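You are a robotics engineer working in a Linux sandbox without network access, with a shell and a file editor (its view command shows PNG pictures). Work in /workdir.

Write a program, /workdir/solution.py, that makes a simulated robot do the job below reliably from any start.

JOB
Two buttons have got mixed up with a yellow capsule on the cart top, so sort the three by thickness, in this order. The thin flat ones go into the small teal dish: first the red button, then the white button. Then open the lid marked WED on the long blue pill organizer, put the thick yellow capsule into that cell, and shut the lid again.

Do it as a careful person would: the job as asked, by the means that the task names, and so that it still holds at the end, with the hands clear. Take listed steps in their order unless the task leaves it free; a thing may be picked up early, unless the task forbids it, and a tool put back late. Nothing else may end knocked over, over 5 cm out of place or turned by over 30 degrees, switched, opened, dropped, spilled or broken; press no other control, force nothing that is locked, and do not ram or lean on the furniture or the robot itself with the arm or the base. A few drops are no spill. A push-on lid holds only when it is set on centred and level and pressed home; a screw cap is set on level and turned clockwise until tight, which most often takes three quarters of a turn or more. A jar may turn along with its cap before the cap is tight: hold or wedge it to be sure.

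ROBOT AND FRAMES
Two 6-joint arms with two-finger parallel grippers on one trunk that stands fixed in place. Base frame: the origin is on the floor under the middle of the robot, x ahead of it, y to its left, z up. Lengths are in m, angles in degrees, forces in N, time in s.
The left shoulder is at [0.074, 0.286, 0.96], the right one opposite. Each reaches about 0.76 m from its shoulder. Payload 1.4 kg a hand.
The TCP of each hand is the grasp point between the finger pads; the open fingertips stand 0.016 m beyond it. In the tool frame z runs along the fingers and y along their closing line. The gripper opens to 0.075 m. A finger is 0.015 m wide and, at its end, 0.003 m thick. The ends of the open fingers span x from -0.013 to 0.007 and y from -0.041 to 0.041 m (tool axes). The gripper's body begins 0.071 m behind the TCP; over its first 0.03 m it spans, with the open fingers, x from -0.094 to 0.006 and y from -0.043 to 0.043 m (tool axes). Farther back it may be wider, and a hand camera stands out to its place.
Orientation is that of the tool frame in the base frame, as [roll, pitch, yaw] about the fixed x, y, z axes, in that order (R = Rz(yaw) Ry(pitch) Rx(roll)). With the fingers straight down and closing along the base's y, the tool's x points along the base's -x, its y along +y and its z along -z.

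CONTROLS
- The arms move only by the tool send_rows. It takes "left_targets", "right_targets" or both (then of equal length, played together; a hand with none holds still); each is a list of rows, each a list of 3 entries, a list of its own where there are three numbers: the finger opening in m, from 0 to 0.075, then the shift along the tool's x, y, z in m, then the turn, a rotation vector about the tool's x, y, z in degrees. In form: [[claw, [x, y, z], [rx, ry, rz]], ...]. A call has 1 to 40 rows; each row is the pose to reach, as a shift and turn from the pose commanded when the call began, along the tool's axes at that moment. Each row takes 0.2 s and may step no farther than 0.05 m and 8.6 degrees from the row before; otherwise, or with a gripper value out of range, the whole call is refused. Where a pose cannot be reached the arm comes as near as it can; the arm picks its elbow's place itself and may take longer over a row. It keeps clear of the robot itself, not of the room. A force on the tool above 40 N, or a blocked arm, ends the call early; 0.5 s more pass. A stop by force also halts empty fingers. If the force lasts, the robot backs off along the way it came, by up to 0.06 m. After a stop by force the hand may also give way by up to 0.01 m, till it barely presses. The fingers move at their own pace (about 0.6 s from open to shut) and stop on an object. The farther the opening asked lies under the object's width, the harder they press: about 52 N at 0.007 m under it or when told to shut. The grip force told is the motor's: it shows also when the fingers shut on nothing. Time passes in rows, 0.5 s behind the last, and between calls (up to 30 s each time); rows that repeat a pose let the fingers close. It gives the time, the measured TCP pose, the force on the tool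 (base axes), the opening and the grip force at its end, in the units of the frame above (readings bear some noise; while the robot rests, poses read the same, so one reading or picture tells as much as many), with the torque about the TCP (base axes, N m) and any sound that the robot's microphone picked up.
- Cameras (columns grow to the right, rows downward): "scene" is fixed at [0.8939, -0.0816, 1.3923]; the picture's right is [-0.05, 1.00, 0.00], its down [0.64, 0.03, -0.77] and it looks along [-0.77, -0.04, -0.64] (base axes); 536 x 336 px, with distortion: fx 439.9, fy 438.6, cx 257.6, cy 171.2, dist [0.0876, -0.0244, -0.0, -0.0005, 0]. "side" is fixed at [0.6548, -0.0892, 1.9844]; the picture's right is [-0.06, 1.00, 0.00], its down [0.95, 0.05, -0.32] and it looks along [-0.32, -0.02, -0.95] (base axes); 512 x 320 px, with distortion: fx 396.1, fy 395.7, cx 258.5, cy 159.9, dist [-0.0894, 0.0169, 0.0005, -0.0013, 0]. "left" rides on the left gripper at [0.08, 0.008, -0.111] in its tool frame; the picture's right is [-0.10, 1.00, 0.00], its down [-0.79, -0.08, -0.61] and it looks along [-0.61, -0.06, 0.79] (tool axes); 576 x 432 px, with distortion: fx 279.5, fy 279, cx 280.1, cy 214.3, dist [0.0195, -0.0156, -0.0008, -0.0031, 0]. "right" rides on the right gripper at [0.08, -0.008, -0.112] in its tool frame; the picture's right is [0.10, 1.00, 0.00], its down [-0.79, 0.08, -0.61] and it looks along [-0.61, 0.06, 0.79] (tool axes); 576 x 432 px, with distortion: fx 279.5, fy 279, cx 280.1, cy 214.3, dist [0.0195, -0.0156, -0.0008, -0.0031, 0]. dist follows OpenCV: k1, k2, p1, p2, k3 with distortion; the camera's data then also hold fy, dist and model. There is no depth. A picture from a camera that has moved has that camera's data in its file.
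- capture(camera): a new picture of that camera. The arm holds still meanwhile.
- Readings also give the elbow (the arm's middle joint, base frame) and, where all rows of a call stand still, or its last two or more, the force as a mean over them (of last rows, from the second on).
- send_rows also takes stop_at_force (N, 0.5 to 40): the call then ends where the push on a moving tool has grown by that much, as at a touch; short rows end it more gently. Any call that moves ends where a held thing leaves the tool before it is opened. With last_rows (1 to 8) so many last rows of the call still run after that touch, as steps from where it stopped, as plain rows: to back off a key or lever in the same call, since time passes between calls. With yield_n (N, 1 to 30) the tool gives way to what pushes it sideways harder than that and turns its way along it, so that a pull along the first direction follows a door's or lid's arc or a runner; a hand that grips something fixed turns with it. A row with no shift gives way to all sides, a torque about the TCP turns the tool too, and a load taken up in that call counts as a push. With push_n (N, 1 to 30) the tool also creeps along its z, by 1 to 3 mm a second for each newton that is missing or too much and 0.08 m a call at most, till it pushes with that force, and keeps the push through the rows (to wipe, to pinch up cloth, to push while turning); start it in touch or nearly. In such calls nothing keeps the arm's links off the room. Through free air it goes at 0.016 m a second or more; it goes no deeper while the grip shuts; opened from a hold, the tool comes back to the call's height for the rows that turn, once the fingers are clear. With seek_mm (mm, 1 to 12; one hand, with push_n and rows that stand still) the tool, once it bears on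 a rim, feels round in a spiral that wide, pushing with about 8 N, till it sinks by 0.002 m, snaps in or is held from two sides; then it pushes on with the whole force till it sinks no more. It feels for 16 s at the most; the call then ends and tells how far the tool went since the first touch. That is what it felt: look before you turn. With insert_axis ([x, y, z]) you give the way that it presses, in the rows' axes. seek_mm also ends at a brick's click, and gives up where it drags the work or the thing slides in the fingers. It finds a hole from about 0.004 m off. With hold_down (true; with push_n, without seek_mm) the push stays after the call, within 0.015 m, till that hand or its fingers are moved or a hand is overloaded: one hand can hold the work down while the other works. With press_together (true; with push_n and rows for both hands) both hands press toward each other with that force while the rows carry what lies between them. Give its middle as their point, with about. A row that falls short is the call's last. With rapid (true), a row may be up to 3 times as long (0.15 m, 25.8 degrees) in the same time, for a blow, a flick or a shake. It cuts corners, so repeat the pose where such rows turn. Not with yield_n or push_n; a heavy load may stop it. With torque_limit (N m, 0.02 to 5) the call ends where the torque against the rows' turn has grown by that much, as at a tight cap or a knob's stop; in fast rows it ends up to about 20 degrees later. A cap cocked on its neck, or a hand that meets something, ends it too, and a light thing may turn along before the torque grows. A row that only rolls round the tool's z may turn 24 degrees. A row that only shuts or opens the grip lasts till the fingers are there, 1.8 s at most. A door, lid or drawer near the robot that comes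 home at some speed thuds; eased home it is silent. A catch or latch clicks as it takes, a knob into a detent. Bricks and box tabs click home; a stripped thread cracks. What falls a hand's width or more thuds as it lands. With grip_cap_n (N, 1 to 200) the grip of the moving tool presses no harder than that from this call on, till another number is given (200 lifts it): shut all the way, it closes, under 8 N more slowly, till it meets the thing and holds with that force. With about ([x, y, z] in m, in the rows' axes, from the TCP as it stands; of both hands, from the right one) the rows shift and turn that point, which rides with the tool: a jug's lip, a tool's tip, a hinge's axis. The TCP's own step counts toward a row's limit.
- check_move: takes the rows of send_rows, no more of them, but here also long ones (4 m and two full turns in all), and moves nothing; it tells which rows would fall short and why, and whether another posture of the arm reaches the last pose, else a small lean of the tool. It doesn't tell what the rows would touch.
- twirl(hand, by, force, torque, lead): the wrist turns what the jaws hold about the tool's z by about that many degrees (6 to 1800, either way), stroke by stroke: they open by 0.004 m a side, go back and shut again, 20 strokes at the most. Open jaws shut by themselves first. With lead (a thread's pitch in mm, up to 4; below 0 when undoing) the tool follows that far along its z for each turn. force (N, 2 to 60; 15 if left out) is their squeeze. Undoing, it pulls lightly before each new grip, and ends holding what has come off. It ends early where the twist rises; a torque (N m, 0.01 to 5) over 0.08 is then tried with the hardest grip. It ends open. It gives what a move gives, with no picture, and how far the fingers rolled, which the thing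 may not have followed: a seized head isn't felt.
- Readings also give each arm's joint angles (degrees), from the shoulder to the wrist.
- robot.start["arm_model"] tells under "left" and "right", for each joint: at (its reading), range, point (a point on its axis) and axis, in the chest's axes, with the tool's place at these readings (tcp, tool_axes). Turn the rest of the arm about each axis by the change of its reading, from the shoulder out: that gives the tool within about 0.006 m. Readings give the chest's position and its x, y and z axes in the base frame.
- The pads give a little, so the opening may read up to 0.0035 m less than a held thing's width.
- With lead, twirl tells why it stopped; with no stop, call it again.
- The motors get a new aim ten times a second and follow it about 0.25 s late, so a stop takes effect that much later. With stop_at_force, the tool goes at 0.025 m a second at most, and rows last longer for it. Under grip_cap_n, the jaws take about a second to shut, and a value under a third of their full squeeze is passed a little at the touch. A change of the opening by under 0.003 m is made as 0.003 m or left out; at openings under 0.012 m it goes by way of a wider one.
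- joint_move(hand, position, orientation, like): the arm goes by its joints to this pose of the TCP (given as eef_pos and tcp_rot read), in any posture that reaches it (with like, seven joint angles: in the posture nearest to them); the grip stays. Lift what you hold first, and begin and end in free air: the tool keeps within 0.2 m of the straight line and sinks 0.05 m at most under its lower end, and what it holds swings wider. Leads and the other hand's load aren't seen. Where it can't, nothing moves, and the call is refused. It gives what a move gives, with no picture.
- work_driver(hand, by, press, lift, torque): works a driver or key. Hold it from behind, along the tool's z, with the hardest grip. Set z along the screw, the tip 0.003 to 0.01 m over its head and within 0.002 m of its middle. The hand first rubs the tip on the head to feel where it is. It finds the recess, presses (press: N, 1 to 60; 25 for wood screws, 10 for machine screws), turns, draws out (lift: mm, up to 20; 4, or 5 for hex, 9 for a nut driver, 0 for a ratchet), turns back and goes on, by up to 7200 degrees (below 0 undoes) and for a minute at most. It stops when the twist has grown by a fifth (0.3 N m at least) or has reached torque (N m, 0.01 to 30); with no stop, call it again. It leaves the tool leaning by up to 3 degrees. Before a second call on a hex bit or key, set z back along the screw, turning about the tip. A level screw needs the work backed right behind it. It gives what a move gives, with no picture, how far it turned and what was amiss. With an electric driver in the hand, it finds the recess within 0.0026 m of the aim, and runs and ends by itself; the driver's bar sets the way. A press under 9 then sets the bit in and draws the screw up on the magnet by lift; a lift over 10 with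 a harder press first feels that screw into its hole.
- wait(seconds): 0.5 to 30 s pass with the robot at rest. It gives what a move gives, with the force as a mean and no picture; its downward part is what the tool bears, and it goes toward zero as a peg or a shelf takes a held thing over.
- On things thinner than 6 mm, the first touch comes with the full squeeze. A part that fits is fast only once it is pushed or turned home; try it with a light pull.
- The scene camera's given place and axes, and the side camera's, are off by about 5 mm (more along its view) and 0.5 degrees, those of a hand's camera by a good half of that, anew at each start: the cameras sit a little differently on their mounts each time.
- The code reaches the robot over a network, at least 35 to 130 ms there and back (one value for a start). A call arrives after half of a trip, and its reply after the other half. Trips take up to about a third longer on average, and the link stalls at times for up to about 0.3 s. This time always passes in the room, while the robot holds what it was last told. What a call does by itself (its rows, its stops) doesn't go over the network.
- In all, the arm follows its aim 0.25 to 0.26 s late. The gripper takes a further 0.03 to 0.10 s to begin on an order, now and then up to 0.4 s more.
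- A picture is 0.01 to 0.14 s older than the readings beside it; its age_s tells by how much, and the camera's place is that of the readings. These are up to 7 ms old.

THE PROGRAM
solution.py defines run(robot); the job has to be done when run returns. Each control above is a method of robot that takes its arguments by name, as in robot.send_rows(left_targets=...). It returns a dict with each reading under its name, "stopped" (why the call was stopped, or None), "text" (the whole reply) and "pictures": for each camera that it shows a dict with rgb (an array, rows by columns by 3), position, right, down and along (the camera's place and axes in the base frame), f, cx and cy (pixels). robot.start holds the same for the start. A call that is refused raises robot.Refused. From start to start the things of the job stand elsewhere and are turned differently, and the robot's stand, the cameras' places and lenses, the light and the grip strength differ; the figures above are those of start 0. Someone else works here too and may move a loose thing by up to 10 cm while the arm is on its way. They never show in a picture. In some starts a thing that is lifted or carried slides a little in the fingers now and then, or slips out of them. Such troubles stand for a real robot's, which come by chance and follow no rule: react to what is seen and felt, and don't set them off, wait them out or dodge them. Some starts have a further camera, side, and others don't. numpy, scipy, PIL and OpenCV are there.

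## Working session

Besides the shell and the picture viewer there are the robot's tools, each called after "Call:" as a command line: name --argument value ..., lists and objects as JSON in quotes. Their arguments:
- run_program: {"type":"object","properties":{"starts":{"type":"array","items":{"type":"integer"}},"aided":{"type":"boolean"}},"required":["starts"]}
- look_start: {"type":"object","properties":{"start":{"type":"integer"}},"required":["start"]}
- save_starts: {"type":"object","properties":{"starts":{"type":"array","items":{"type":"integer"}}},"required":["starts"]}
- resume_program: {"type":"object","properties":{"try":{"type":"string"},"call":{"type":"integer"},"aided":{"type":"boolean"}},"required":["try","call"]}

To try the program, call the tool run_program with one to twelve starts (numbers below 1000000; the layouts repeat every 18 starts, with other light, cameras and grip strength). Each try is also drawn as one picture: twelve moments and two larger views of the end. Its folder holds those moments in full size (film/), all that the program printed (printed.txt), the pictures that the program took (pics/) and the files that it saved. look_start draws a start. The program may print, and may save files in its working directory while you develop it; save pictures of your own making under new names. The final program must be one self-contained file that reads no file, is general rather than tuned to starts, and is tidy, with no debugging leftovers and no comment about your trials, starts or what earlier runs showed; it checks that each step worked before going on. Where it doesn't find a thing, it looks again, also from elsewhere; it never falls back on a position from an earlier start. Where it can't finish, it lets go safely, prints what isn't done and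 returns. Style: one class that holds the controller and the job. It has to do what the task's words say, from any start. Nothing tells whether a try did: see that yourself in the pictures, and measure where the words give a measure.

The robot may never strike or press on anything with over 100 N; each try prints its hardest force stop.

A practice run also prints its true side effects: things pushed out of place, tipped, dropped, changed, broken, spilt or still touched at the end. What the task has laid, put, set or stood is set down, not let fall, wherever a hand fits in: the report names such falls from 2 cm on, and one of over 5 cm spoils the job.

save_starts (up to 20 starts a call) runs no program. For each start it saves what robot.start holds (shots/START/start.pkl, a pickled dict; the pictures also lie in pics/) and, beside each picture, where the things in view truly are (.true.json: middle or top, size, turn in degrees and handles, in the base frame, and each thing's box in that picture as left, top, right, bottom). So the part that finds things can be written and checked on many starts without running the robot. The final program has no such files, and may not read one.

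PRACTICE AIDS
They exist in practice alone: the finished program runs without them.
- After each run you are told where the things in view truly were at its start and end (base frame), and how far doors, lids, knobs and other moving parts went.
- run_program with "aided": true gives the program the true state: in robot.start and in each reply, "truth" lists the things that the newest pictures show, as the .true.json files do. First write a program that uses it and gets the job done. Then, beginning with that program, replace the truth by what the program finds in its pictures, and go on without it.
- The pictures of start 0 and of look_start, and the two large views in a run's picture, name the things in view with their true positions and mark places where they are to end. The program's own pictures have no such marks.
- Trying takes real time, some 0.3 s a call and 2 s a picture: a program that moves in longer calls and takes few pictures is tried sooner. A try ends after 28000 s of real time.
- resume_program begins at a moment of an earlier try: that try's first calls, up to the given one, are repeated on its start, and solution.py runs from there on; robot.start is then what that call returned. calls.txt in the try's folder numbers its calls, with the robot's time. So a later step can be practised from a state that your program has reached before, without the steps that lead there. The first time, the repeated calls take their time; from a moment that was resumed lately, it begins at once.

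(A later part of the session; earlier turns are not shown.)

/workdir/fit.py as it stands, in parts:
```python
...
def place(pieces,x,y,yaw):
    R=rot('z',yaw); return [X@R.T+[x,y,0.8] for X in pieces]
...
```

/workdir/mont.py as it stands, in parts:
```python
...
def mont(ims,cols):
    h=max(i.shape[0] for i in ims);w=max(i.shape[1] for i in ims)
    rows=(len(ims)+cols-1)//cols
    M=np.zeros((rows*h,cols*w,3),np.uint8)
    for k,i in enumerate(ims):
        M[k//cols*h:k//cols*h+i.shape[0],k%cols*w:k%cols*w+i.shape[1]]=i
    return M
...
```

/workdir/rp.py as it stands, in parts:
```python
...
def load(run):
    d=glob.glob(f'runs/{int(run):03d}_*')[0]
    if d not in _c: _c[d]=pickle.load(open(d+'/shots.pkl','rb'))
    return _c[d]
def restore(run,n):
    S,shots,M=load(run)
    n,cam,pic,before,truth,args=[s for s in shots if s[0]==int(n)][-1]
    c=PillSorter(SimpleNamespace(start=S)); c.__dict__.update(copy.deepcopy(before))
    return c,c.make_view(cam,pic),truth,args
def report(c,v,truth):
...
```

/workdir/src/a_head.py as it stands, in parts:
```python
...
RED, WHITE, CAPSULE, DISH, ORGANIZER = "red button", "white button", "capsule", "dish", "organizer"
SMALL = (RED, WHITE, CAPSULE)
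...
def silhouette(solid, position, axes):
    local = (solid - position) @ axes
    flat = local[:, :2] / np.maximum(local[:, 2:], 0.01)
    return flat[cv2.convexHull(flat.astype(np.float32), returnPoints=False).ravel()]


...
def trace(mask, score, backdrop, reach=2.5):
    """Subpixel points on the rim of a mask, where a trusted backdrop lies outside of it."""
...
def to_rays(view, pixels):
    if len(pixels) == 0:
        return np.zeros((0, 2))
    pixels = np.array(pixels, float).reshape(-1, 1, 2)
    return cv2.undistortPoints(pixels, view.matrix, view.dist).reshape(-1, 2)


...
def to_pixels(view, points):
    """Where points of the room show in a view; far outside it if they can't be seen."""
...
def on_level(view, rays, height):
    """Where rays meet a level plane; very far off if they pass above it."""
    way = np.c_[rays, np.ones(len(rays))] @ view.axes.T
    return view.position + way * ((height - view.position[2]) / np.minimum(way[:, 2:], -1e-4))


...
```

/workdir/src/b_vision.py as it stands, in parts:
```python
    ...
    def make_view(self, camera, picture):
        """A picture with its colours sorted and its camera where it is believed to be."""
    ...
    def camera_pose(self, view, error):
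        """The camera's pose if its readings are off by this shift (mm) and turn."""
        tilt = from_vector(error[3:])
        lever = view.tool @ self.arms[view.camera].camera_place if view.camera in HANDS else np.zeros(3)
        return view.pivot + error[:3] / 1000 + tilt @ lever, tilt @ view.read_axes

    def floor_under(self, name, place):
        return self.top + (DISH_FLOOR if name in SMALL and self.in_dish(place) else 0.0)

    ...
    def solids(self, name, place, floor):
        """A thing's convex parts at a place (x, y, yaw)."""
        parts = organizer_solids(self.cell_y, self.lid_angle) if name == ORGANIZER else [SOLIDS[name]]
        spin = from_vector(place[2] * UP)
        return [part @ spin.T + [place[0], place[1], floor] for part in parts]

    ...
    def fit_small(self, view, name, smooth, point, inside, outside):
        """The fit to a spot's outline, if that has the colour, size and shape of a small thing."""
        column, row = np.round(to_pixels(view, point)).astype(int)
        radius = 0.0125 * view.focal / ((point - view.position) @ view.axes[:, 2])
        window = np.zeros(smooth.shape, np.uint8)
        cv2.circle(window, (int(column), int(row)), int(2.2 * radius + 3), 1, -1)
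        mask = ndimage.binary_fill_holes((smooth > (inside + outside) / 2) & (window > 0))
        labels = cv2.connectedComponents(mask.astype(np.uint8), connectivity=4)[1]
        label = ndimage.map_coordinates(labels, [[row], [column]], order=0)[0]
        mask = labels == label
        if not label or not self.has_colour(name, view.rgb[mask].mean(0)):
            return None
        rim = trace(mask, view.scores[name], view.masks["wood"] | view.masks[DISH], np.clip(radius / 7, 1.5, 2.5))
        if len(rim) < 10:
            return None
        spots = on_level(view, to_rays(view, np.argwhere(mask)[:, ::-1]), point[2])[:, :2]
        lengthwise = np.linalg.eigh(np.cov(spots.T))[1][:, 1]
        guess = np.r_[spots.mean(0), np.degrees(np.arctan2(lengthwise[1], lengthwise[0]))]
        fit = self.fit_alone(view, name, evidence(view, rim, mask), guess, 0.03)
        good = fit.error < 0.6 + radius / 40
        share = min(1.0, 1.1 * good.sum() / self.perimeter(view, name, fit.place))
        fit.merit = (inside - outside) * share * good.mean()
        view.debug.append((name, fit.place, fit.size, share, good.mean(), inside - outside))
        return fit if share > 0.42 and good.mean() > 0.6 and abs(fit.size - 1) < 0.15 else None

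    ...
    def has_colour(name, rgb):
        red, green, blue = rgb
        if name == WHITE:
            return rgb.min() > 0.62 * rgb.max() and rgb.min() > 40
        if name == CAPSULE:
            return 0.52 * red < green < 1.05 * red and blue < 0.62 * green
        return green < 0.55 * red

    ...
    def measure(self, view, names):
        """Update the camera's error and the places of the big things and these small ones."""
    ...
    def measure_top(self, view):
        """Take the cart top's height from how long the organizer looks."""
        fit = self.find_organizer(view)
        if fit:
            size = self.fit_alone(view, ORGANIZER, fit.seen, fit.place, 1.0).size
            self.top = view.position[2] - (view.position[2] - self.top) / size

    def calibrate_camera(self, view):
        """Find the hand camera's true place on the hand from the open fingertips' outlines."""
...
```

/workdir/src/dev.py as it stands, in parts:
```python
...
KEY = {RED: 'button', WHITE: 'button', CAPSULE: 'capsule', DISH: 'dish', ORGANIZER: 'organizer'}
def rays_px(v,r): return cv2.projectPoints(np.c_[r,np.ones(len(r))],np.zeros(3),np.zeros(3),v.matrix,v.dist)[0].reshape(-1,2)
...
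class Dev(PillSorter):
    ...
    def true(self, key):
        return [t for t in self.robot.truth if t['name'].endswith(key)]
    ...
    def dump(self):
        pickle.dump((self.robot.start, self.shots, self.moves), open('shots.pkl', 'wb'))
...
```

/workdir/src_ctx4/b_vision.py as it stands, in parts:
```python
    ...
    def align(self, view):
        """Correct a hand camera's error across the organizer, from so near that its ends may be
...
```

```bash
cd /workdir && cat src/dev.py; cat rp.py; cat build.sh; ls runs exp; nproc
```

```text
import pickle, time
np.set_printoptions(precision=1, suppress=True, linewidth=200)
KEY = {RED: 'button', WHITE: 'button', CAPSULE: 'capsule', DISH: 'dish', ORGANIZER: 'organizer'}
def rays_px(v,r): return cv2.projectPoints(np.c_[r,np.ones(len(r))],np.zeros(3),np.zeros(3),v.matrix,v.dist)[0].reshape(-1,2)
def overlay(c,v,sc=2,gamma=0.7,title=''):
    im=(255*(np.clip(v.rgb,0,255)/255)**gamma).astype(np.uint8)[:,:,::-1]
    im=cv2.resize(im,None,fx=sc,fy=sc,interpolation=cv2.INTER_CUBIC)
    P=lambda px:np.round(((px+.5)*sc-.5)*16).astype(np.int32)
    for n,p in c.things.items():
        for s in c.solids(n,p,c.floor_under(n,p)):
            h=silhouette(s,v.position,v.axes)
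            if np.abs(h).max()<1.7: cv2.polylines(im,[P(rays_px(v,h))],True,(0,255,0) if n in v.found else (255,255,255),1,cv2.LINE_AA,4)
    R=[f.seen[0] for f in v.found.values()]+list(getattr(v,'tipdebug',[0,0,[]])[2])
    if v.camera in HANDS:
        a=c.arms[v.camera]
        for s in finger_solids(c.reading[v.camera+'_finger_gap'],FINGER[:2]):
            cv2.polylines(im,[P(rays_px(v,silhouette(s,a.camera_place,a.camera_axes)))],True,(255,255,0),1,cv2.LINE_AA,4)
    for r in R:
        for p in P(rays_px(v,r)): cv2.circle(im,tuple(map(int,p)),14,(255,0,255),-1,cv2.LINE_AA,4)
    cv2.putText(im,title,(4,40),0,1,(0,255,255),2)
    return im

class Spy:
    def __init__(s, robot):
        s.r, s.start, s.Refused, s.n, s.truth = robot, robot.start, robot.Refused, 0, robot.start.get('truth') or []
        s.keys = set()
    def __getattr__(s, k):
        def f(**kw):
            s.n += 1
            o = getattr(s.r, k)(**kw)
            s.truth = o.get('truth') or s.truth
            extra = [l for l in o['text'].split('\n') if l and not l.startswith(('left', 'right', 'time_s', 'chest')) or 'reach' in l]
            if k != 'capture' and (extra or o['stopped']): print(f'   #{s.n} |', o['stopped'], extra)
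            s.keys |= set(o)
            return o
        return f

class Dev(PillSorter):
    def __init__(self, robot):
        self.shots, self.moves = [], []
        super().__init__(Spy(robot))
    def true(self, key):
        return [t for t in self.robot.truth if t['name'].endswith(key)]
    def state(self):
        o, l = self.true('organizer'), self.true('wednesday lid')
        others = [(t['name'].split()[-2], t['now']) for t in self.true('day lid') if 'wednes' not in t['name'] and abs(t['now']) > 0.5]
        return f"org {[(t['centre'], t['yaw'], t['tilt']) for t in o]} lid {[t['now'] for t in l]} {others or ''}"
    def make_view(self, camera, picture):
        v = super().make_view(camera, picture); v.picture = picture
        return v
    def measure(self, view, *a, **k):
        import copy
        before = copy.deepcopy({k: v for k, v in self.__dict__.items() if k not in ('robot', 'shots', 'reading', 'moves')})
        before['reading'] = {k: v for k, v in self.reading.items() if k not in ('pictures', 'truth')}
        v = super().measure(view, *a, **k)
        n = self.robot.n
        self.shots.append((n, v.camera, v.picture, before, self.robot.truth, a))
        line = f'#{n} look {v.camera} err {self.error[v.camera]} {"A" if v.anchored else ""}'
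        off = np.zeros(2)
        o = self.true('organizer')
        if o and ORGANIZER in self.things: off = (self.things[ORGANIZER][:2] - o[0]['centre'][:2]) * 1000
        for name in v.found:
            T = self.true(KEY[name]); line += f' {name[:3]}'
            if T:
                t = min(T, key=lambda t: np.hypot(*(self.things[name][:2] - t['centre'][:2])))
                line += f"{(self.things[name][:2] - t['centre'][:2]) * 1000 - off * (name != ORGANIZER)}"
            else: line += f'{self.things[name] * [1000, 1000, 1]}'
        if hasattr(v, 'tipdebug'): line += f' tips {v.tipdebug[0]} {self.arms[v.camera].calibrated}'
        print(line)
        cv2.imwrite(f'o{n:03d}_{v.camera}.jpg', overlay(self, v, title=f'{n} {v.camera}'))
        return v
    def choose(self, hand, options, *a, **k):
        b = super().choose(hand, options, *a, **k)
        print('   plan', hand, b and {k: (round(float(v), 3) if np.isscalar(v) and not isinstance(v, str) else v) for k, v in vars(b).items() if k not in ('pose', 'hand', 'cost', 'axes')}, b and f'lean {np.degrees(np.arccos(-b.pose[1][2,2])):.0f} head {np.degrees(np.arctan2(b.pose[1][1,2],b.pose[1][0,2])):.0f}')
        return b
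    def measure_lid(self, view):
        super().measure_lid(view); print('   LID', self.lid_angle, self.state())
    def cell_is_filled(self, view):
        r = super().cell_is_filled(view); print('   FILLED', r, view.yellow, [(t['centre'], t['yaw']) for t in self.true('capsule')]); return r
    def bear(self, hand, force, **k):
        ok = super().bear(hand, force, **k)
        print(f"#{self.robot.n} bear {hand} {force} F {self.reading[hand+'_force']} tip {(self.tip(hand)-self.on_organizer(np.zeros(3)))*1000}", self.state())
        return ok
    def glide(self, hand, poses, *a, **k):
        ok = super().glide(hand, poses, *a, **k)
        p, R = self.pose(hand)
        print(f"#{self.robot.n} t={self.reading['time_s']} {hand} tip to {(poses[-1][0]+poses[-1][1]@TIP-self.top*UP)*1000} miss {(p-poses[-1][0])*1000} {np.linalg.norm(to_vector(R@poses[-1][1].T)):.1f}deg F {self.reading[hand+'_force']} {'' if ok else 'NOT OK'}")
        return ok
    def send(self, hand, aims, **k):
        ok = super().send(hand, aims, **k)
        q = self.joint_angles(hand); qa = self.inverse(hand, self.arms[hand].aim, q)
        J = self.forward(hand, q)[2]
        self.moves.append((self.robot.n, hand, qa, q, np.array(self.reading[hand+'_joint angles']), np.r_[self.reading[hand+'_force'], self.reading[hand+'_ft_torque']], J, self.arms[hand].rising.copy()))
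        return ok
    def grip(self, hand, *a, **k):
        r = super().grip(hand, *a, **k)
        print(f"#{self.robot.n} {hand} grip {a} -> {self.reading[hand+'_finger_gap']} {self.reading[hand+'_grasp_force']}", f'tip {self.in_organizer(self.tip(hand))*1000}' if ORGANIZER in self.things else '', self.state() if hand == 'left' else '')
        return r
    def dump(self):
        pickle.dump((self.robot.start, self.shots, self.moves), open('shots.pkl', 'wb'))
for _n in 'survey sort_button pick_up put_in_dish set_aside open_lid hold_organizer undo_catch swing_lid fill_cell put_in_cell lower_lid shut_lid'.split():
    def _f(self, *a, _n=_n, **k):
        print(f'== {_n}', *[x for x in a if isinstance(x, (str, float))], f'#{self.robot.n}')
        return getattr(PillSorter, _n)(self, *a, **k)
    setattr(Dev, _n, _f)
def run(robot):
    c = Dev(robot)
    try: job(c)
    finally:
        c.dump(); print('KEYS', [k for k in c.robot.keys if not k.startswith(('left','right','chest'))], 'calls', c.robot.n, 'cpu', round(time.process_time()))
# rp.py run:n ... replays looks offline with the current vision code -> view/a.png ; run:all prints all
import sys,glob,copy
src=''.join(open(f).read() for f in ['src/a_head.py','src/a_init.py','src/b_vision.py','src/c_motion.py']+sorted(glob.glob('src/[de]_*.py'))+['src/dev.py'])
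exec(src)
from mont import mont
_c={}
def load(run):
    d=glob.glob(f'runs/{int(run):03d}_*')[0]
    if d not in _c: _c[d]=pickle.load(open(d+'/shots.pkl','rb'))
    return _c[d]
def restore(run,n):
    S,shots,M=load(run)
    n,cam,pic,before,truth,args=[s for s in shots if s[0]==int(n)][-1]
    c=PillSorter(SimpleNamespace(start=S)); c.__dict__.update(copy.deepcopy(before))
    return c,c.make_view(cam,pic),truth,args
def report(c,v,truth):
    line=f'{v.camera} err {c.error[v.camera]} {"A" if v.anchored else ""}'
    tr=lambda k:[t for t in truth if t['name'].endswith(k)]
    off=(c.things[ORGANIZER][:2]-tr('organizer')[0]['centre'][:2])*1000 if tr('organizer') else 0
    for name in v.found:
        T=tr(KEY[name]); line+=' '+name[:3]
        if T:
            t=min(T,key=lambda t:np.hypot(*(c.things[name][:2]-t['centre'][:2])))
            line+=f"{(c.things[name][:2]-t['centre'][:2])*1000-off*(name!=ORGANIZER)}"
    return line
if __name__=='__main__':
    ims=[]
    for a in sys.argv[1:]:
        run,n=a.split(':')
        for k in ([s[0] for s in load(run)[1]] if n=='all' else n.split(',')):
            c,v,truth,args=restore(run,k)
            if args=='align': ok=c.align(v); v.found={}; print(run,k,'align',ok,v.error,getattr(v,'aligndebug',[0,0])[1])
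            else: c.measure(v,*args); print(run,k,report(c,v,truth))
            if n!='all':
                for x in getattr(v,'debug',[]): print('    ',x[0],x[1]*[1000,1000,1],np.round(x[2:],2).tolist())
                ims.append(cv2.resize(overlay(c,v,title=f'{run}:{k}'),None,fx=.65,fy=.65,interpolation=cv2.INTER_AREA))
    if ims: cv2.imwrite('view/a.png',mont(ims,2))
#!/bin/sh
# build.sh [tail files]: concatenates the parts into solution.py
cd /workdir; cat src/a_head.py src/a_init.py src/b_vision.py src/c_motion.py $(ls src/d_*.py src/e_*.py 2>/dev/null) "$@" > solution.py; python3 -c "import ast;ast.parse(open('solution.py').read())"
exp:
all.py
e1.py
e10.py
e11.py
e2.py
e3.py
e4.py
e5.py
e6.py
e7.py
e8.py
e9.py
kin.py
lib.py

runs:
002_start0
003_start0
006_start0
007_start0
008_start0
009_start0
010_start1
011_start1
012_start1
012_start3
012_start6
012_start9
013_start6
013_start9
014_start9
015_start9
016_start9
017_start9
018_start2
018_start9
019_start0
019_start7
020_start7
021_start7
022_start0
023_start0
2
```

```bash
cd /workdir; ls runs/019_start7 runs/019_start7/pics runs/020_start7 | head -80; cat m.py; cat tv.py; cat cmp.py
```

```text
runs/019_start7:
calls.txt
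film
film.png
o000_scene.jpg
o003_right.jpg
o006_right.jpg
o010_left.jpg
o013_left.jpg
o015_left.jpg
o017_left.jpg
o019_left.jpg
o021_left.jpg
o023_left.jpg
o025_left.jpg
o028_left.jpg
o030_left.jpg
o032_left.jpg
o034_left.jpg
o037_left.jpg
o039_left.jpg
o041_left.jpg
o043_left.jpg
o046_left.jpg
o048_left.jpg
pics
printed.txt
shots.pkl
solution.py

runs/019_start7/pics:
000_left.json
000_left.png
000_right.json
000_right.png
000_scene.json
000_scene.png
000_side.json
000_side.png
005_right.json
005_right.png
009_right.json
009_right.png
015_left.json
015_left.png
019_left.json
019_left.png
022_left.json
022_left.png
025_left.json
025_left.png
028_left.json
028_left.png
030_left.json
030_left.png
033_left.json
033_left.png
036_left.json
036_left.png
040_left.json
040_left.png
043_left.json
043_left.png
046_left.json
046_left.png
049_left.json
049_left.png
053_left.json
053_left.png
055_left.json
055_left.png
058_left.json
058_left.png
060_left.json
060_left.png
064_left.json
064_left.png
067_left.json
067_left.png

import sys,cv2,glob,os
from mont import mont
# usage: m.py out cols scale files...
out,cols,sc=sys.argv[1],int(sys.argv[2]),float(sys.argv[3])
ims=[]
for f in sys.argv[4:]:
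    crop=None
    if ':' in f: f,c=f.split(':'); crop=list(map(int,c.split(',')))
    im=cv2.imread(f)
    if crop: im=im[crop[1]:crop[3],crop[0]:crop[2]]
    im=cv2.resize(im,None,fx=sc,fy=sc,interpolation=cv2.INTER_CUBIC if sc>1 else cv2.INTER_AREA)
    g=float(os.environ.get('G',1))
    if g!=1: im=(255*(im/255.)**g).astype('uint8')
    cv2.putText(im,os.path.basename(f)[:-4],(4,16),0,0.55,(0,255,255),1)
    ims.append(im)
cv2.imwrite(out,mont(ims,cols))
import pickle,glob,json,os,sys,time
exec(open('src/a_head.py').read()+open('src/a_init.py').read()+open('src/b_vision.py').read())
np.set_printoptions(precision=1,suppress=True,linewidth=200)
def truth(s):
    T={}
    for f in glob.glob(f'shots/{s}/pics/*.true.json'):
        for t in json.load(open(f))['things']:
            if 'centre' in t: T[(t['name'],tuple(t['centre']))]=t
    return list(T.values())
KEY={RED:'button',WHITE:'button',CAPSULE:'capsule',DISH:'dish',ORGANIZER:'organizer'}
if __name__=='__main__':
  tips=[]
  for s in (list(map(int,sys.argv[1:])) or sorted(map(int,os.listdir('shots')))):
    d=pickle.load(open(f'shots/{s}/start.pkl','rb')); T=truth(s)
    c=PillSorter(SimpleNamespace(start=d)); t0=time.time()
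    for k in range(2): c.measure_top(c.make_view('scene',d['pictures']['scene']))
    line=f'{s} top {c.top:.3f}'
    for cam in ['scene','right','left']:
        v=c.make_view(cam,d['pictures'][cam])
        c.measure(v,SMALL)
        if cam!='scene':
            c.calibrate_camera(v)
        line+=f' | {cam[0]}'
        off=0
        for n in [ORGANIZER,DISH,RED,WHITE,CAPSULE]:
            if n not in v.found: line+='   --'; continue
            t=min([t for t in T if t['name'].endswith(KEY[n])],key=lambda t:np.hypot(*(c.things[n][:2]-t['centre'][:2])))
            e=(c.things[n][:2]-t['centre'][:2])*1000
            line+=f' {np.hypot(*(e-off)):4.1f}'
            if n==ORGANIZER: off=e
            if n==CAPSULE: line+=f'/{(c.things[n][2]-t["yaw"]+90)%180-90:3.0f}'
        if cam!='scene':
            line+=' T' if c.arms[cam].calibrated else ' t'
        if len(sys.argv)>1:
            for x in v.debug: print(cam,x[0],x[1]*[1000,1000,1],np.round(x[2:],2).tolist())
            print(getattr(v,'tipdebug',[0,0])[:2],c.error[cam])
    print(line,f'{time.time()-t0:.1f}s',flush=True)
import sys,re
A=open('view/tv_old.txt').read().split('\n');B=open('view/tv_new.txt').read().split('\n')
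N=['org','dish','red','white','cap']
for a,b in zip(A,B):
    if not a: continue
    for pa,pb in zip(a.split('|')[1:],b.split('|')[1:]):
        ta=re.sub(r'/\s*-?\d+','',pa).split();tb=re.sub(r'/\s*-?\d+','',pb).split()
        for n,x,y in zip(N,ta[1:6],tb[1:6]):
            if (x=='--')!=(y=='--') or (y!='--' and n!='org' and float(y)>8): print(f'{a.split()[0]}{ta[0]}:{n} {x}>{y};',end=' ')
```

```bash
cd /workdir && python3 - <<'E'
s=open('rp.py').read()
s=s.replace("""    d=glob.glob(f'runs/{int(run):03d}_*')[0]
""","""    run,_,st=str(run).partition('s')
    d=glob.glob(f'runs/{int(run):03d}_start{st or "*"}')[0]
""")
s=s.replace("""            if args=='align': ok=c.align(v); v.found={}; print(run,k,'align',ok,v.error,getattr(v,'aligndebug',[0,0])[1])
            else: c.measure(v,*args); print(run,k,report(c,v,truth))
""","""            c.measure(v,*args); print(run,k,report(c,v,truth))
""")
open('rp.py','w').write(s)
E
cat > crops.py <<'E'
# crops.py name run:n,... : zoomed crops around the true place of a small thing + its score
exec(open('rp.py').read().split("if __name__")[0])
name={'cap':CAPSULE,'red':RED,'white':WHITE}[sys.argv[1]]
ims=[]
for a in sys.argv[2:]:
    run,n=a.split(':')
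    for k in n.split(','):
        c,v,truth,args=restore(run,k); c.measure(v,SMALL)
        T=[t for t in truth if t['name'].endswith(KEY[name])]
        p=np.r_[c.things[name][:2],0.805] if name in c.things else np.array(T[0]['centre'])
        x,y=to_pixels(v,p).astype(int); r=int(2.0*0.0125*v.focal/((p-v.position)@v.axes[:,2]))+4
        pad=lambda im:cv2.copyMakeBorder(im,200,200,200,200,cv2.BORDER_CONSTANT)[y+200-r:y+200+r,x+200-r:x+200+r]
        a=cv2.resize(pad(v.rgb.astype(np.uint8)[:,:,::-1]),(220,220),interpolation=cv2.INTER_CUBIC)
        s=pad(cv2.GaussianBlur(v.scores[name],(0,0),0.8)); s=cv2.resize(np.clip(128+2*s,0,255).astype(np.uint8),(220,220),interpolation=cv2.INTER_CUBIC)
        im=np.vstack([a,cv2.cvtColor(s,cv2.COLOR_GRAY2BGR)]); cv2.putText(im,f'{run}:{k} {name in v.found}',(2,14),0,.5,(0,255,255),1); ims.append(im)
        print(run,k,name in v.found,[(np.round(x[2:],2).tolist()) for x in v.debug if x[0]==name])
cv2.imwrite('view/a.png',mont(ims,6))
E
python3 crops.py cap 19s7:15,17,28,30,34,46 18s2:77,95,177 18s9:3,6
```

```text
Traceback (most recent call last):
  File "/workdir/crops.py", line 8, in <module>
    c,v,truth,args=restore(run,k); c.measure(v,SMALL)
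                   ~~~~~~~^^^^^^^
  File "<string>", line 13, in restore
  File "<string>", line 10, in load
EOFError: Ran out of input
```

```bash
cd /workdir && cat runs/019_start7/pics/019_left.json; grep -n "look\|grip" runs/019_start7/printed.txt | head -40 | cut -c1-170; ls -la runs/02*/shots.pkl
```

```text
{"position": [0.3626, 0.073, 0.9529], "right": [0.0527, 0.9982, -0.0298], "down": [0.4712, 0.0015, 0.882], "along": [0.8805, -0.0606, -0.4703], "f": 279.5, "cx": 280.1, "cy": 214.3, "fy": 279.0, "dist": [0.0195, -0.0156, -0.0008, -0.0031, 0], "model": "radial", "age_s": 0.048}2:#0 look scene err [ 0.  -0.   0.  -0.1  0.   0. ] A org[3.  3.7] dis[-2.   0.4]
6:#3 look right err [-4.7 14.2  8.7  4.3 -2.  -0.7] A org[3.4 2.3] tips [ 2.6 -0.5  2. ] True
7:#4 right grip (0.075,) -> 0.075 0.1 tip [-76.3  14.6 130.1] 
10:#6 look right err [-4.5 13.2  8.2  4.  -2.8 -0.6] A org[3.2 3.3]
14:#10 look left err [ 1.6  6.9  2.9  3.8 -0.9 -2.2] A org[2.5 4.3] dis[-0.9 -2.2] red[-0.5  0.8] whi[-0.6 -1.3]
15:#11 left grip (0.075,) -> 0.075 0.0 tip [-66.7   5.9 125.8] org [([0.498, 0.07, 0.812], -90.0, 0)] lid [-0.0] 
18:#13 look left err [ 0.9  5.7  2.7  4.2 -1.1 -1.8] A org[3.3 5.6] tips [ 1.9 -1.7  0.9] True
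22:#15 look left err [ 2.6  7.3  2.4  4.  -2.  -1.9] A org[2.5 3.5] dis[-1.5 -0.8] red[-0.7  0.8] whi[-0.9  0. ]
25:#17 look left err [ 1.7  6.7  1.6  3.9 -1.  -2.4] A org[2.5 4. ] red[-0.   1.3] whi[-0.6 -1.5]
28:#19 look left err [ 0.7  6.8  3.2  3.6 -0.8 -1.7] A org[3.5 4. ]
31:#21 look left err [ 1.8  7.3  4.5  3.9 -1.9 -1.8] A org[2.9 3. ] dis[-2.1 -1.5] red[-0.7  2.6] whi[-1.   0.9]
34:#23 look left err [ 0.7  5.3  3.1  3.9 -1.3 -1.8] A org[4.1 5.5]
37:#25 look left err [ 2.8  8.5  3.4  4.1 -1.4 -2. ] A org[1.9 4.4] dis[-0.4 -2. ] red[-0.3 -0.5] whi[-0.3 -2.1] cap[0.3 0.4]
40:#26 left grip (0.034, 20.0) -> 0.0352 0.1 tip [-142.4  -14.2  117.4] org [([0.498, 0.07, 0.812], -90.0, 0)] lid [-0.0] 
42:#28 look left err [ 2.1  7.5  2.3  4.1 -0.7 -2. ] A org[1.9 4.2] red[0.3 0.8]
46:#30 look left err [ 2.2  9.6  1.8  3.8 -0.6 -2.1] A org[1.3 4. ] red[0.8 0.5] whi[ 0.8 -3. ]
49:#32 look left err [ 2.5  7.6  2.7  3.8 -1.8 -1.9] A org[2.2 3.7] dis[-0.6 -1.2] red[-0.6  0.9] whi[-0.6 -0.1]
52:#34 look left err [ 1.1  7.   1.9  3.8 -0.9 -2.3] A org[2.  4.3] red[0.1 0.9] whi[-0.  -1.9] cap[0.7 1. ]
55:#35 left grip (0.034, 20.0) -> 0.0352 0.0 tip [-82.8  68.6 121.2] org [([0.498, 0.07, 0.812], -90.0, 0)] lid [-0.0] 
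57:#37 look left err [ 1.9  6.6  1.8  4.1 -1.  -2. ] A org[1.4 4.3] red[0.6 1.3]
61:#39 look left err [ 1.7  9.2  1.4  3.9 -0.7 -2. ] A org[1.3 4. ] red[0.8 0.5] whi[ 1.  -3.1]
64:#41 look left err [ 2.2  7.6  2.8  3.8 -1.9 -1.8] A org[2.  3.6] dis[-0.5 -0.8] red[-0.5  0.6] whi[-0.3 -0.2]
67:#43 look left err [ 1.1  6.9  1.5  3.9 -1.  -2.2] A org[2.2 4.2] red[0.1 1. ] whi[-0.3 -1.4] cap[0.4 0.7]
70:#44 left grip (0.034, 20.0) -> 0.0352 0.1 tip [-83.6  69.5 114.8] org [([0.498, 0.07, 0.812], -90.0, 0)] lid [-0.0] 
72:#46 look left err [ 2.1  6.9  0.7  3.9 -1.2 -2.1] A org[1.1 3.7] dis[ 1.4 -0.8] red[0.5 2.3] whi[ 1. -2.] cap[1.1 2. ]
74:#48 look left err [ 3.6  6.5 -0.1  3.9 -1.5 -2. ] A org[0.3 3.9] dis[ 2.  -0.2] cap[1.5 1.1]
77:#51 left grip (0.022, 200) -> 0.0222 0.1 tip [-110.2  111.1   -1. ] org [([0.498, 0.07, 0.812], -90.0, 0)] lid [-0.0] 
79:#55 left grip (0.022, 200) -> 0.022 0.0 tip [-110.9  108.2   -1. ] org [([0.498, 0.07, 0.812], -90.0, 0)] lid [-0.0] 
81:#59 left grip (0.022, 200) -> 0.022 0.1 tip [-110.7  108.1   -0.8] org [([0.498, 0.07, 0.812], -90.0, 0)] lid [-0.0] 
84:#63 left grip (0.022, 200) -> 0.0216 0.1 tip [-110.6  107.9   -0.4] org [([0.498, 0.07, 0.812], -90.0, 0)] lid [-0.0] 
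86:#67 left grip (0.022, 200) -> 0.022 0.0 tip [-110.8  108.3   -0.4] org [([0.498, 0.07, 0.812], -90.0, 0)] lid [-0.0] 
88:#71 left grip (0.022, 200) -> 0.0222 0.0 tip [-110.8  108.2   -0.4] org [([0.498, 0.07, 0.812], -90.0, 0)] lid [-0.0] 
90:#75 left grip (0.022, 200) -> 0.0216 0.0 tip [-110.7  108.2   -0.4] org [([0.498, 0.07, 0.812], -90.0, 0)] lid [-0.0] 
92:#79 left grip (0.022, 200) -> 0.0218 0.0 tip [-110.5  108.2   -0.4] org [([0.498, 0.07, 0.812], -90.0, 0)] lid [-0.0] 
94:#83 left grip (0.022, 200) -> 0.0224 0.2 tip [-110.5  108.2   -0.4] org [([0.498, 0.07, 0.812], -90.0, 0)] lid [-0.0] 
96:#87 left grip (0.022, 200) -> 0.022 0.1 tip [-110.5  108.1   -0.5] org [([0.498, 0.07, 0.812], -90.0, 0)] lid [-0.0] 
98:#91 left grip (0.022, 200) -> 0.0222 0.0 tip [-110.5  108.1   -0.4] org [([0.498, 0.07, 0.812], -90.0, 0)] lid [-0.0] 
100:#95 left grip (0.022, 200) -> 0.0218 0.3 tip [-110.5  108.1   -0.4] org [([0.498, 0.07, 0.812], -90.0, 0)] lid [-0.0] 
103:#99 left grip (0.022, 200) -> 0.0216 0.1 tip [-110.4  108.    -0.4] org [([0.498, 0.07, 0.812], -90.0, 0)] lid [-0.0] 
106:#103 left grip (0.022, 200) -> 0.0218 0.1 tip [-110.3  108.    -0.3] org [([0.498, 0.07, 0.812], -90.0, 0)] lid [-0.0] ls: cannot access 'runs/02*/shots.pkl': No such file or directory
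```

```bash
cd /workdir && cat > mkshots.py <<'E'
# mkshots.py run start : rebuilds shots.pkl from pics by replaying the vision
exec(open('rp.py').read().split("if __name__")[0])
import json,os
run,st=sys.argv[1:3]; d=f'runs/{int(run):03d}_start{st}'
S=pickle.load(open(f'shots/{st}/start.pkl','rb'))
T={}
for f in glob.glob(f'shots/{st}/pics/*.true.json'):
    for t in json.load(open(f))['things']:
        if 'centre' in t: T[(t['name'],tuple(t['centre']))]=t
class R: start=dict(S,truth=list(T.values())); Refused=Exception
c=Dev(R()); os.chdir('/tmp')
for _ in range(2): c.measure_top(c.make_view('scene',S['pictures']['scene']))
c.measure(c.make_view('scene',S['pictures']['scene']),())
for f in sorted(glob.glob(f'/workdir/{d}/pics/*.json')):
    n,cam=os.path.basename(f)[:-5].split('_')
    if int(n)==0: continue
    p=json.load(open(f)); p['rgb']=cv2.imread(f[:-5]+'.png')[:,:,::-1].copy(); c.robot.n=int(n)
    c.reading[cam+'_finger_gap']=0.075 if int(n)<38 else 0.035
    v=c.make_view(cam,p)
    if not c.arms[cam].calibrated: c.calibrate_camera(v); v.position,v.axes=c.camera_pose(v,v.error)
    c.measure(v,SMALL)
pickle.dump((R.start,c.shots,[]),open(f'/workdir/{d}/shots.pkl','wb'))
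E
python3 mkshots.py 19 7 | cut -c1-150; python3 crops.py cap 19s7:22,25,40,43,49,64 18s2:77,95,177 18s9:3,6
```

```text
#0 look scene err [ 0.  -0.   0.  -0.1  0.   0. ] A org[3.  3.7] dis[-2.   0.4]
#5 look right err [-4.7 14.2  8.7  4.3 -2.  -0.7] A org[3.4 2.3] tips [ 2.6 -0.5  2. ] True
#9 look right err [-4.5 13.2  8.2  4.  -2.8 -0.6] A org[3.2 3.3]
#15 look left err [ 1.6  6.9  2.9  3.8 -0.9 -2.2] A org[2.5 4.3] dis[-0.9 -2.2] red[-0.5  0.8] whi[-0.6 -1.3]
#19 look left err [ 0.9  5.7  2.7  4.2 -1.1 -1.8] A org[3.3 5.6] tips [ 1.9 -1.7  0.9] True
#22 look left err [ 2.6  7.3  2.4  4.  -2.  -1.9] A org[2.5 3.5] dis[-1.5 -0.8] red[-0.7  0.8] whi[-0.9  0. ]
#25 look left err [ 1.7  6.7  1.6  3.9 -1.  -2.4] A org[2.5 4. ] red[-0.   1.3] whi[-0.6 -1.5]
#28 look left err [ 0.7  6.8  3.2  3.6 -0.8 -1.7] A org[3.5 4. ]
#30 look left err [ 1.8  7.3  4.5  3.9 -1.9 -1.8] A org[2.9 3. ] dis[-2.1 -1.5] red[-0.7  2.6] whi[-1.   0.9]
#33 look left err [ 0.7  5.3  3.1  3.9 -1.3 -1.8] A org[4.1 5.5]
#36 look left err [ 2.8  8.5  3.4  4.1 -1.4 -2. ] A org[1.9 4.4] dis[-0.4 -2. ] red[-0.3 -0.5] whi[-0.3 -2.1] cap[0.3 0.4]
#40 look left err [ 2.1  7.5  2.4  4.1 -0.7 -2. ] A org[1.9 4.2] red[0.3 0.8]
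#43 look left err [ 2.2  9.7  1.9  3.8 -0.6 -2.1] A org[1.3 3.9] red[0.8 0.5] whi[ 0.8 -3. ]
#46 look left err [ 2.5  7.6  2.8  3.8 -1.8 -1.9] A org[2.1 3.7] dis[-0.6 -1.2] red[-0.6  1. ] whi[-0.5 -0.1]
#49 look left err [ 1.1  7.   1.9  3.8 -0.9 -2.3] A org[2.  4.3] red[0.1 0.9] whi[ 0.  -1.9] cap[0.7 1. ]
#53 look left err [ 1.9  6.6  1.8  4.1 -1.  -2. ] A org[1.4 4.3] red[0.6 1.3]
#55 look left err [ 1.7  9.4  1.5  3.8 -0.7 -2. ] A org[1.3 4. ] red[0.8 0.5] whi[ 1.  -3.1]
#58 look left err [ 2.2  7.6  2.8  3.8 -1.9 -1.8] A org[2.  3.7] dis[-0.4 -0.8] red[-0.5  0.6] whi[-0.3 -0.3]
#60 look left err [ 1.1  6.9  1.6  3.9 -1.  -2.2] A org[2.2 4.2] red[0.1 1. ] whi[-0.2 -1.4] cap[0.4 0.7]
#64 look left err [ 2.1  6.9  0.7  3.9 -1.2 -2.1] A org[1.1 3.8] dis[ 1.4 -0.8] red[0.5 2.3] whi[ 1.  -2.1] cap[1.1 2. ]
#67 look left err [ 3.4  6.7  0.4  3.9 -1.4 -1.9] A org[0.6 3.7] dis[ 1.9 -0.3] red[0.5 2.8] cap[1.3 1.5]
19s7 22 False [[0.97, 0.2, 0.47, 42.08], [0.97, 0.18, 0.31, 24.0], [1.2, 0.01, 0.02, 9.5], [1.18, 0.19, 0.18, 8.72]]
19s7 25 False [[0.93, 0.63, 0.56, 41.66], [0.94, 0.63, 0.55, 39.61], [1.11, 0.19, 0.22, 19.44], [1.26, 0.32, 0.36, 9.43], [1.22, 0.31, 0.33, 31.17], [1.23, 0.41, 0.52, 31.05], [1.12, 0.18, 0.21, 24.12], [1.06, 0.69, 0.46, 20.4], [1.04, 0.65, 0.43, 18.85]]
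19s7 40 False [[0.92, 0.62, 0.58, 57.4], [1.22, 0.32, 0.25, 14.45], [0.98, 0.64, 0.49, 26.01]]
19s7 43 False [[0.92, 0.5, 0.52, 46.02], [0.99, 0.75, 0.49, 21.93], [1.21, 0.5, 0.27, 18.7], [0.99, 0.78, 0.51, 16.41], [1.09, 0.02, 0.09, 10.96]]
19s7 49 True [[0.95, 0.71, 0.61, 41.81], [0.95, 0.72, 0.62, 40.81], [1.17, 0.21, 0.19, 19.96], [1.22, 0.13, 0.15, 9.92]]
19s7 64 True [[0.91, 0.66, 0.72, 52.6], [1.29, 0.48, 0.34, 15.75], [0.99, 0.42, 0.61, 11.09]]
18s2 77 True [[0.98, 0.38, 0.78, 61.57], [0.93, 0.43, 0.61, 78.87]]
18s2 95 True [[0.95, 0.53, 0.57, 54.28], [1.05, 0.9, 0.6, 31.05], [1.13, 0.18, 0.16, 11.25]]
18s2 177 True [[0.85, 0.48, 0.57, 48.24], [0.93, 0.71, 0.61, 39.63]]
18s9 3 True [[0.96, 0.75, 0.83, 58.72]]
18s9 6 True [[0.94, 0.72, 0.86, 61.5]]
```

View /workdir/view/a.png

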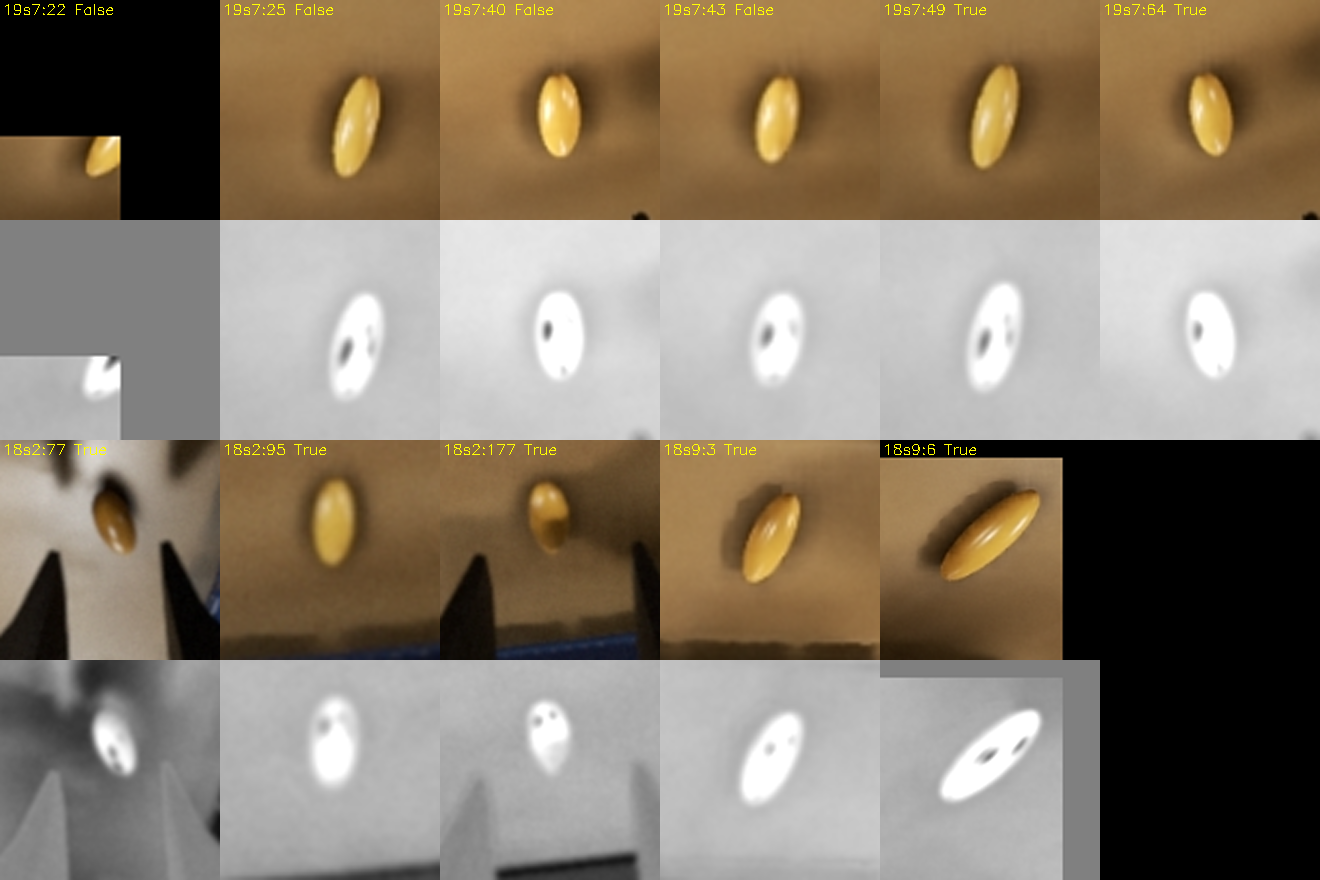

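```bash
cd /workdir && cp -r src src_ctx5 && python3 tv.py > view/tv_old.txt 2>&1; python3 - <<'E'
s=open('src/b_vision.py').read()
old=s[s.index("        window = np.zeros(smooth.shape, np.uint8)\n        cv2.circle(window, (int(column), int(row)), int(2.2"):s.index("        spots = on_level(view, to_rays(view, np.argwhere(mask)[:, ::-1]), point[2])")]
new='''        window = np.zeros(smooth.shape, np.uint8)
        cv2.circle(window, (int(column), int(row)), int(2.2 * radius + 3), 1, -1)
        glint = cv2.getStructuringElement(cv2.MORPH_ELLIPSE, (2 * int(radius / 5) + 1,) * 2)
        smooth, score = (cv2.morphologyEx(image, cv2.MORPH_CLOSE, glint) for image in (smooth, view.scores[name]))
        mask = ndimage.binary_fill_holes((smooth > (inside + outside) / 2) & (window > 0))
        labels = cv2.connectedComponents(mask.astype(np.uint8), connectivity=4)[1]
        label = ndimage.map_coordinates(labels, [[row], [column]], order=0)[0]
        mask = labels == label
        if not label or not self.has_colour(name, view.rgb[mask].mean(0)):
            return None
        rim = trace(mask, score, view.masks["wood"] | view.masks[DISH], np.clip(radius / 7, 1.5, 2.5))
        if len(rim) < 10:
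            return None
'''
s=s.replace(old,new)
open('src/b_vision.py','w').write(s)
E
python3 crops.py cap 19s7:22,25,40,43,49,64 18s2:77,95,177 18s9:3,6 | cut -c1-200; python3 tv.py > view/tv_new.txt 2>&1; python3 cmp.py
```

```text
19s7 22 False [[1.01, 0.26, 0.88, 42.08], [0.96, 0.23, 0.4, 24.0], [1.14, 0.06, 0.11, 9.5], [1.16, 0.25, 0.27, 8.72]]
19s7 25 True [[0.93, 0.64, 0.62, 41.66], [0.94, 0.65, 0.64, 39.61], [1.12, 0.18, 0.2, 19.44], [1.26, 0.36, 0.39, 9.43]]
19s7 40 True [[0.92, 0.64, 0.67, 57.4], [1.53, 0.53, 0.2, 14.45]]
19s7 43 False [[0.92, 0.5, 0.52, 46.02], [1.07, 0.57, 0.53, 21.93], [1.22, 0.47, 0.25, 18.7], [1.07, 0.6, 0.57, 16.41]]
19s7 49 True [[0.95, 0.68, 0.64, 41.81], [0.95, 0.72, 0.68, 40.81], [1.17, 0.16, 0.17, 19.96], [1.22, 0.17, 0.19, 9.92]]
19s7 64 True [[0.91, 0.66, 0.75, 52.6], [1.27, 0.47, 0.34, 15.75]]
18s2 77 True [[0.97, 0.36, 0.76, 61.57], [0.98, 0.47, 0.83, 78.87]]
18s2 95 True [[0.95, 0.54, 0.59, 54.28], [1.05, 1.0, 0.65, 31.05], [1.13, 0.12, 0.11, 11.25]]
18s2 177 True [[0.87, 0.52, 0.67, 48.24]]
18s9 3 True [[0.95, 0.77, 0.89, 58.72]]
18s9 6 True [[0.94, 0.73, 0.9, 61.5]]
6s:cap -->2.3; 15s:cap 310.0>310.0; 17s:dish 13.6>13.6; 107s:cap -->8.4; 130l:white 8.1>8.1; 
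```

```bash
cd /workdir && cat > crops2.py <<'E'
# crops2.py name run:n,... : zoomed crops with rim and free fit of the best candidate
exec(open('rp.py').read().split("if __name__")[0])
name={'cap':CAPSULE,'red':RED,'white':WHITE}[sys.argv[1]]
ims=[]
for a in sys.argv[2:]:
    run,n=a.split(':')
    for k in n.split(','):
        c,v,truth,args=restore(run,k); fits=[]; fa=c.fit_alone
        c.fit_alone=lambda v,nm,*a:(lambda f:(fits.append((f,f.place.copy(),v.position.copy(),v.axes.copy())) if nm==name else 0,f)[1])(fa(v,nm,*a))
        c.measure(v,SMALL)
        T=[t for t in truth if t['name'].endswith(KEY[name])]
        p=np.r_[c.things[name][:2],0.805] if name in c.things else np.array(T[0]['centre'])
        f,pl,pos,ax=min(fits,key=lambda f:np.hypot(*(f[1][:2]-p[:2])))
        x,y=to_pixels(v,p).astype(int); r=int(1.4*0.0125*v.focal/((p-v.position)@v.axes[:,2]))+4
        pad=lambda im:cv2.copyMakeBorder(im,200,200,200,200,cv2.BORDER_CONSTANT)[y+200-r:y+200+r,x+200-r:x+200+r]
        N=400; im=cv2.resize(pad(v.rgb.astype(np.uint8)[:,:,::-1]),(N,N),interpolation=cv2.INTER_CUBIC)
        P=lambda px:np.round(((px-[x-r,y-r]+.5)*N/2/r-.5)*16).astype(np.int32)
        fl=c.floor_under(name,pl); m=np.r_[pl[:2],fl]
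        cv2.polylines(im,[P(rays_px(v,silhouette(m+(c.solids(name,pl,fl)[0]-m)*f.size,pos,ax)))],True,(0,255,0),1,cv2.LINE_AA,4)
        for q in P(rays_px(v,f.seen[0])): cv2.circle(im,tuple(map(int,q)),32,(255,0,255),-1,cv2.LINE_AA,4)
        cv2.putText(im,f'{run}:{k} {name in v.found} {f.size:.2f}',(2,14),0,.5,(0,255,255),1); ims.append(im)
cv2.imwrite('view/a.png',mont(ims,3))
E
python3 crops2.py cap 19s7:25,40,43 18s2:95,177 18s9:6; python3 - <<'E'
import json,glob
for s in range(18):
    for f in glob.glob(f'/workdir/shots/{s}/pics/*scene.true.json'):
        for t in json.load(open(f))['things']:
            if 'capsule' in t['name']: print(s,{k:v for k,v in t.items() if k not in('name','box')})
E
```

```text
0 {'centre': [0.38, 0.039, 0.805], 'size': [0.024, 0.01, 0.01], 'yaw': 160.0, 'tilt': 35, 'foot_top_z': [0.797, 0.812]}
1 {'centre': [0.385, 0.109, 0.805], 'size': [0.024, 0.01, 0.01], 'yaw': -159.0, 'tilt': 35, 'foot_top_z': [0.797, 0.812]}
2 {'centre': [0.412, 0.038, 0.805], 'size': [0.024, 0.01, 0.01], 'yaw': -66.0, 'tilt': 35, 'foot_top_z': [0.797, 0.812]}
3 {'centre': [0.437, 0.009, 0.805], 'size': [0.024, 0.01, 0.01], 'yaw': 26.0, 'tilt': 35, 'foot_top_z': [0.797, 0.812]}
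4 {'centre': [0.391, 0.086, 0.805], 'size': [0.024, 0.01, 0.01], 'yaw': 164.0, 'tilt': 35, 'foot_top_z': [0.797, 0.812]}
5 {'centre': [0.364, 0.133, 0.805], 'size': [0.024, 0.01, 0.01], 'yaw': 146.0, 'tilt': 35, 'foot_top_z': [0.797, 0.812]}
6 {'centre': [0.375, 0.273, 0.805], 'size': [0.024, 0.01, 0.01], 'yaw': -150.0, 'tilt': 35, 'foot_top_z': [0.797, 0.812]}
7 {'centre': [0.386, 0.18, 0.805], 'size': [0.024, 0.01, 0.01], 'yaw': 166.0, 'tilt': 35, 'foot_top_z': [0.797, 0.812]}
8 {'centre': [0.389, 0.224, 0.805], 'size': [0.024, 0.01, 0.01], 'yaw': -31.0, 'tilt': 35, 'foot_top_z': [0.797, 0.812]}
9 {'centre': [0.359, 0.178, 0.805], 'size': [0.024, 0.01, 0.01], 'yaw': -10.0, 'tilt': 35, 'foot_top_z': [0.797, 0.812]}
10 {'centre': [0.384, 0.165, 0.805], 'size': [0.024, 0.01, 0.01], 'yaw': 162.0, 'tilt': 35, 'foot_top_z': [0.797, 0.812]}
11 {'centre': [0.354, 0.134, 0.805], 'size': [0.024, 0.01, 0.01], 'yaw': 91.0, 'tilt': 35, 'foot_top_z': [0.797, 0.812]}
12 {'centre': [0.409, 0.145, 0.805], 'size': [0.024, 0.01, 0.01], 'yaw': -62.0, 'tilt': 35, 'foot_top_z': [0.797, 0.812]}
13 {'centre': [0.397, 0.105, 0.805], 'size': [0.024, 0.01, 0.01], 'yaw': 53.0, 'tilt': 35, 'foot_top_z': [0.797, 0.812]}
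14 {'centre': [0.38, -0.044, 0.805], 'size': [0.024, 0.01, 0.01], 'yaw': -148.0, 'tilt': 35, 'foot_top_z': [0.797, 0.812]}
15 {'centre': [0.456, 0.081, 0.805], 'size': [0.024, 0.01, 0.01], 'yaw': -164.0, 'tilt': 35, 'foot_top_z': [0.797, 0.812]}
16 {'centre': [0.416, 0.123, 0.805], 'size': [0.024, 0.01, 0.01], 'yaw': 26.0, 'tilt': 35, 'foot_top_z': [0.797, 0.812]}
17 {'centre': [0.394, 0.097, 0.805], 'size': [0.024, 0.01, 0.01], 'yaw': 33.0, 'tilt': 35, 'foot_top_z': [0.797, 0.812]}
```

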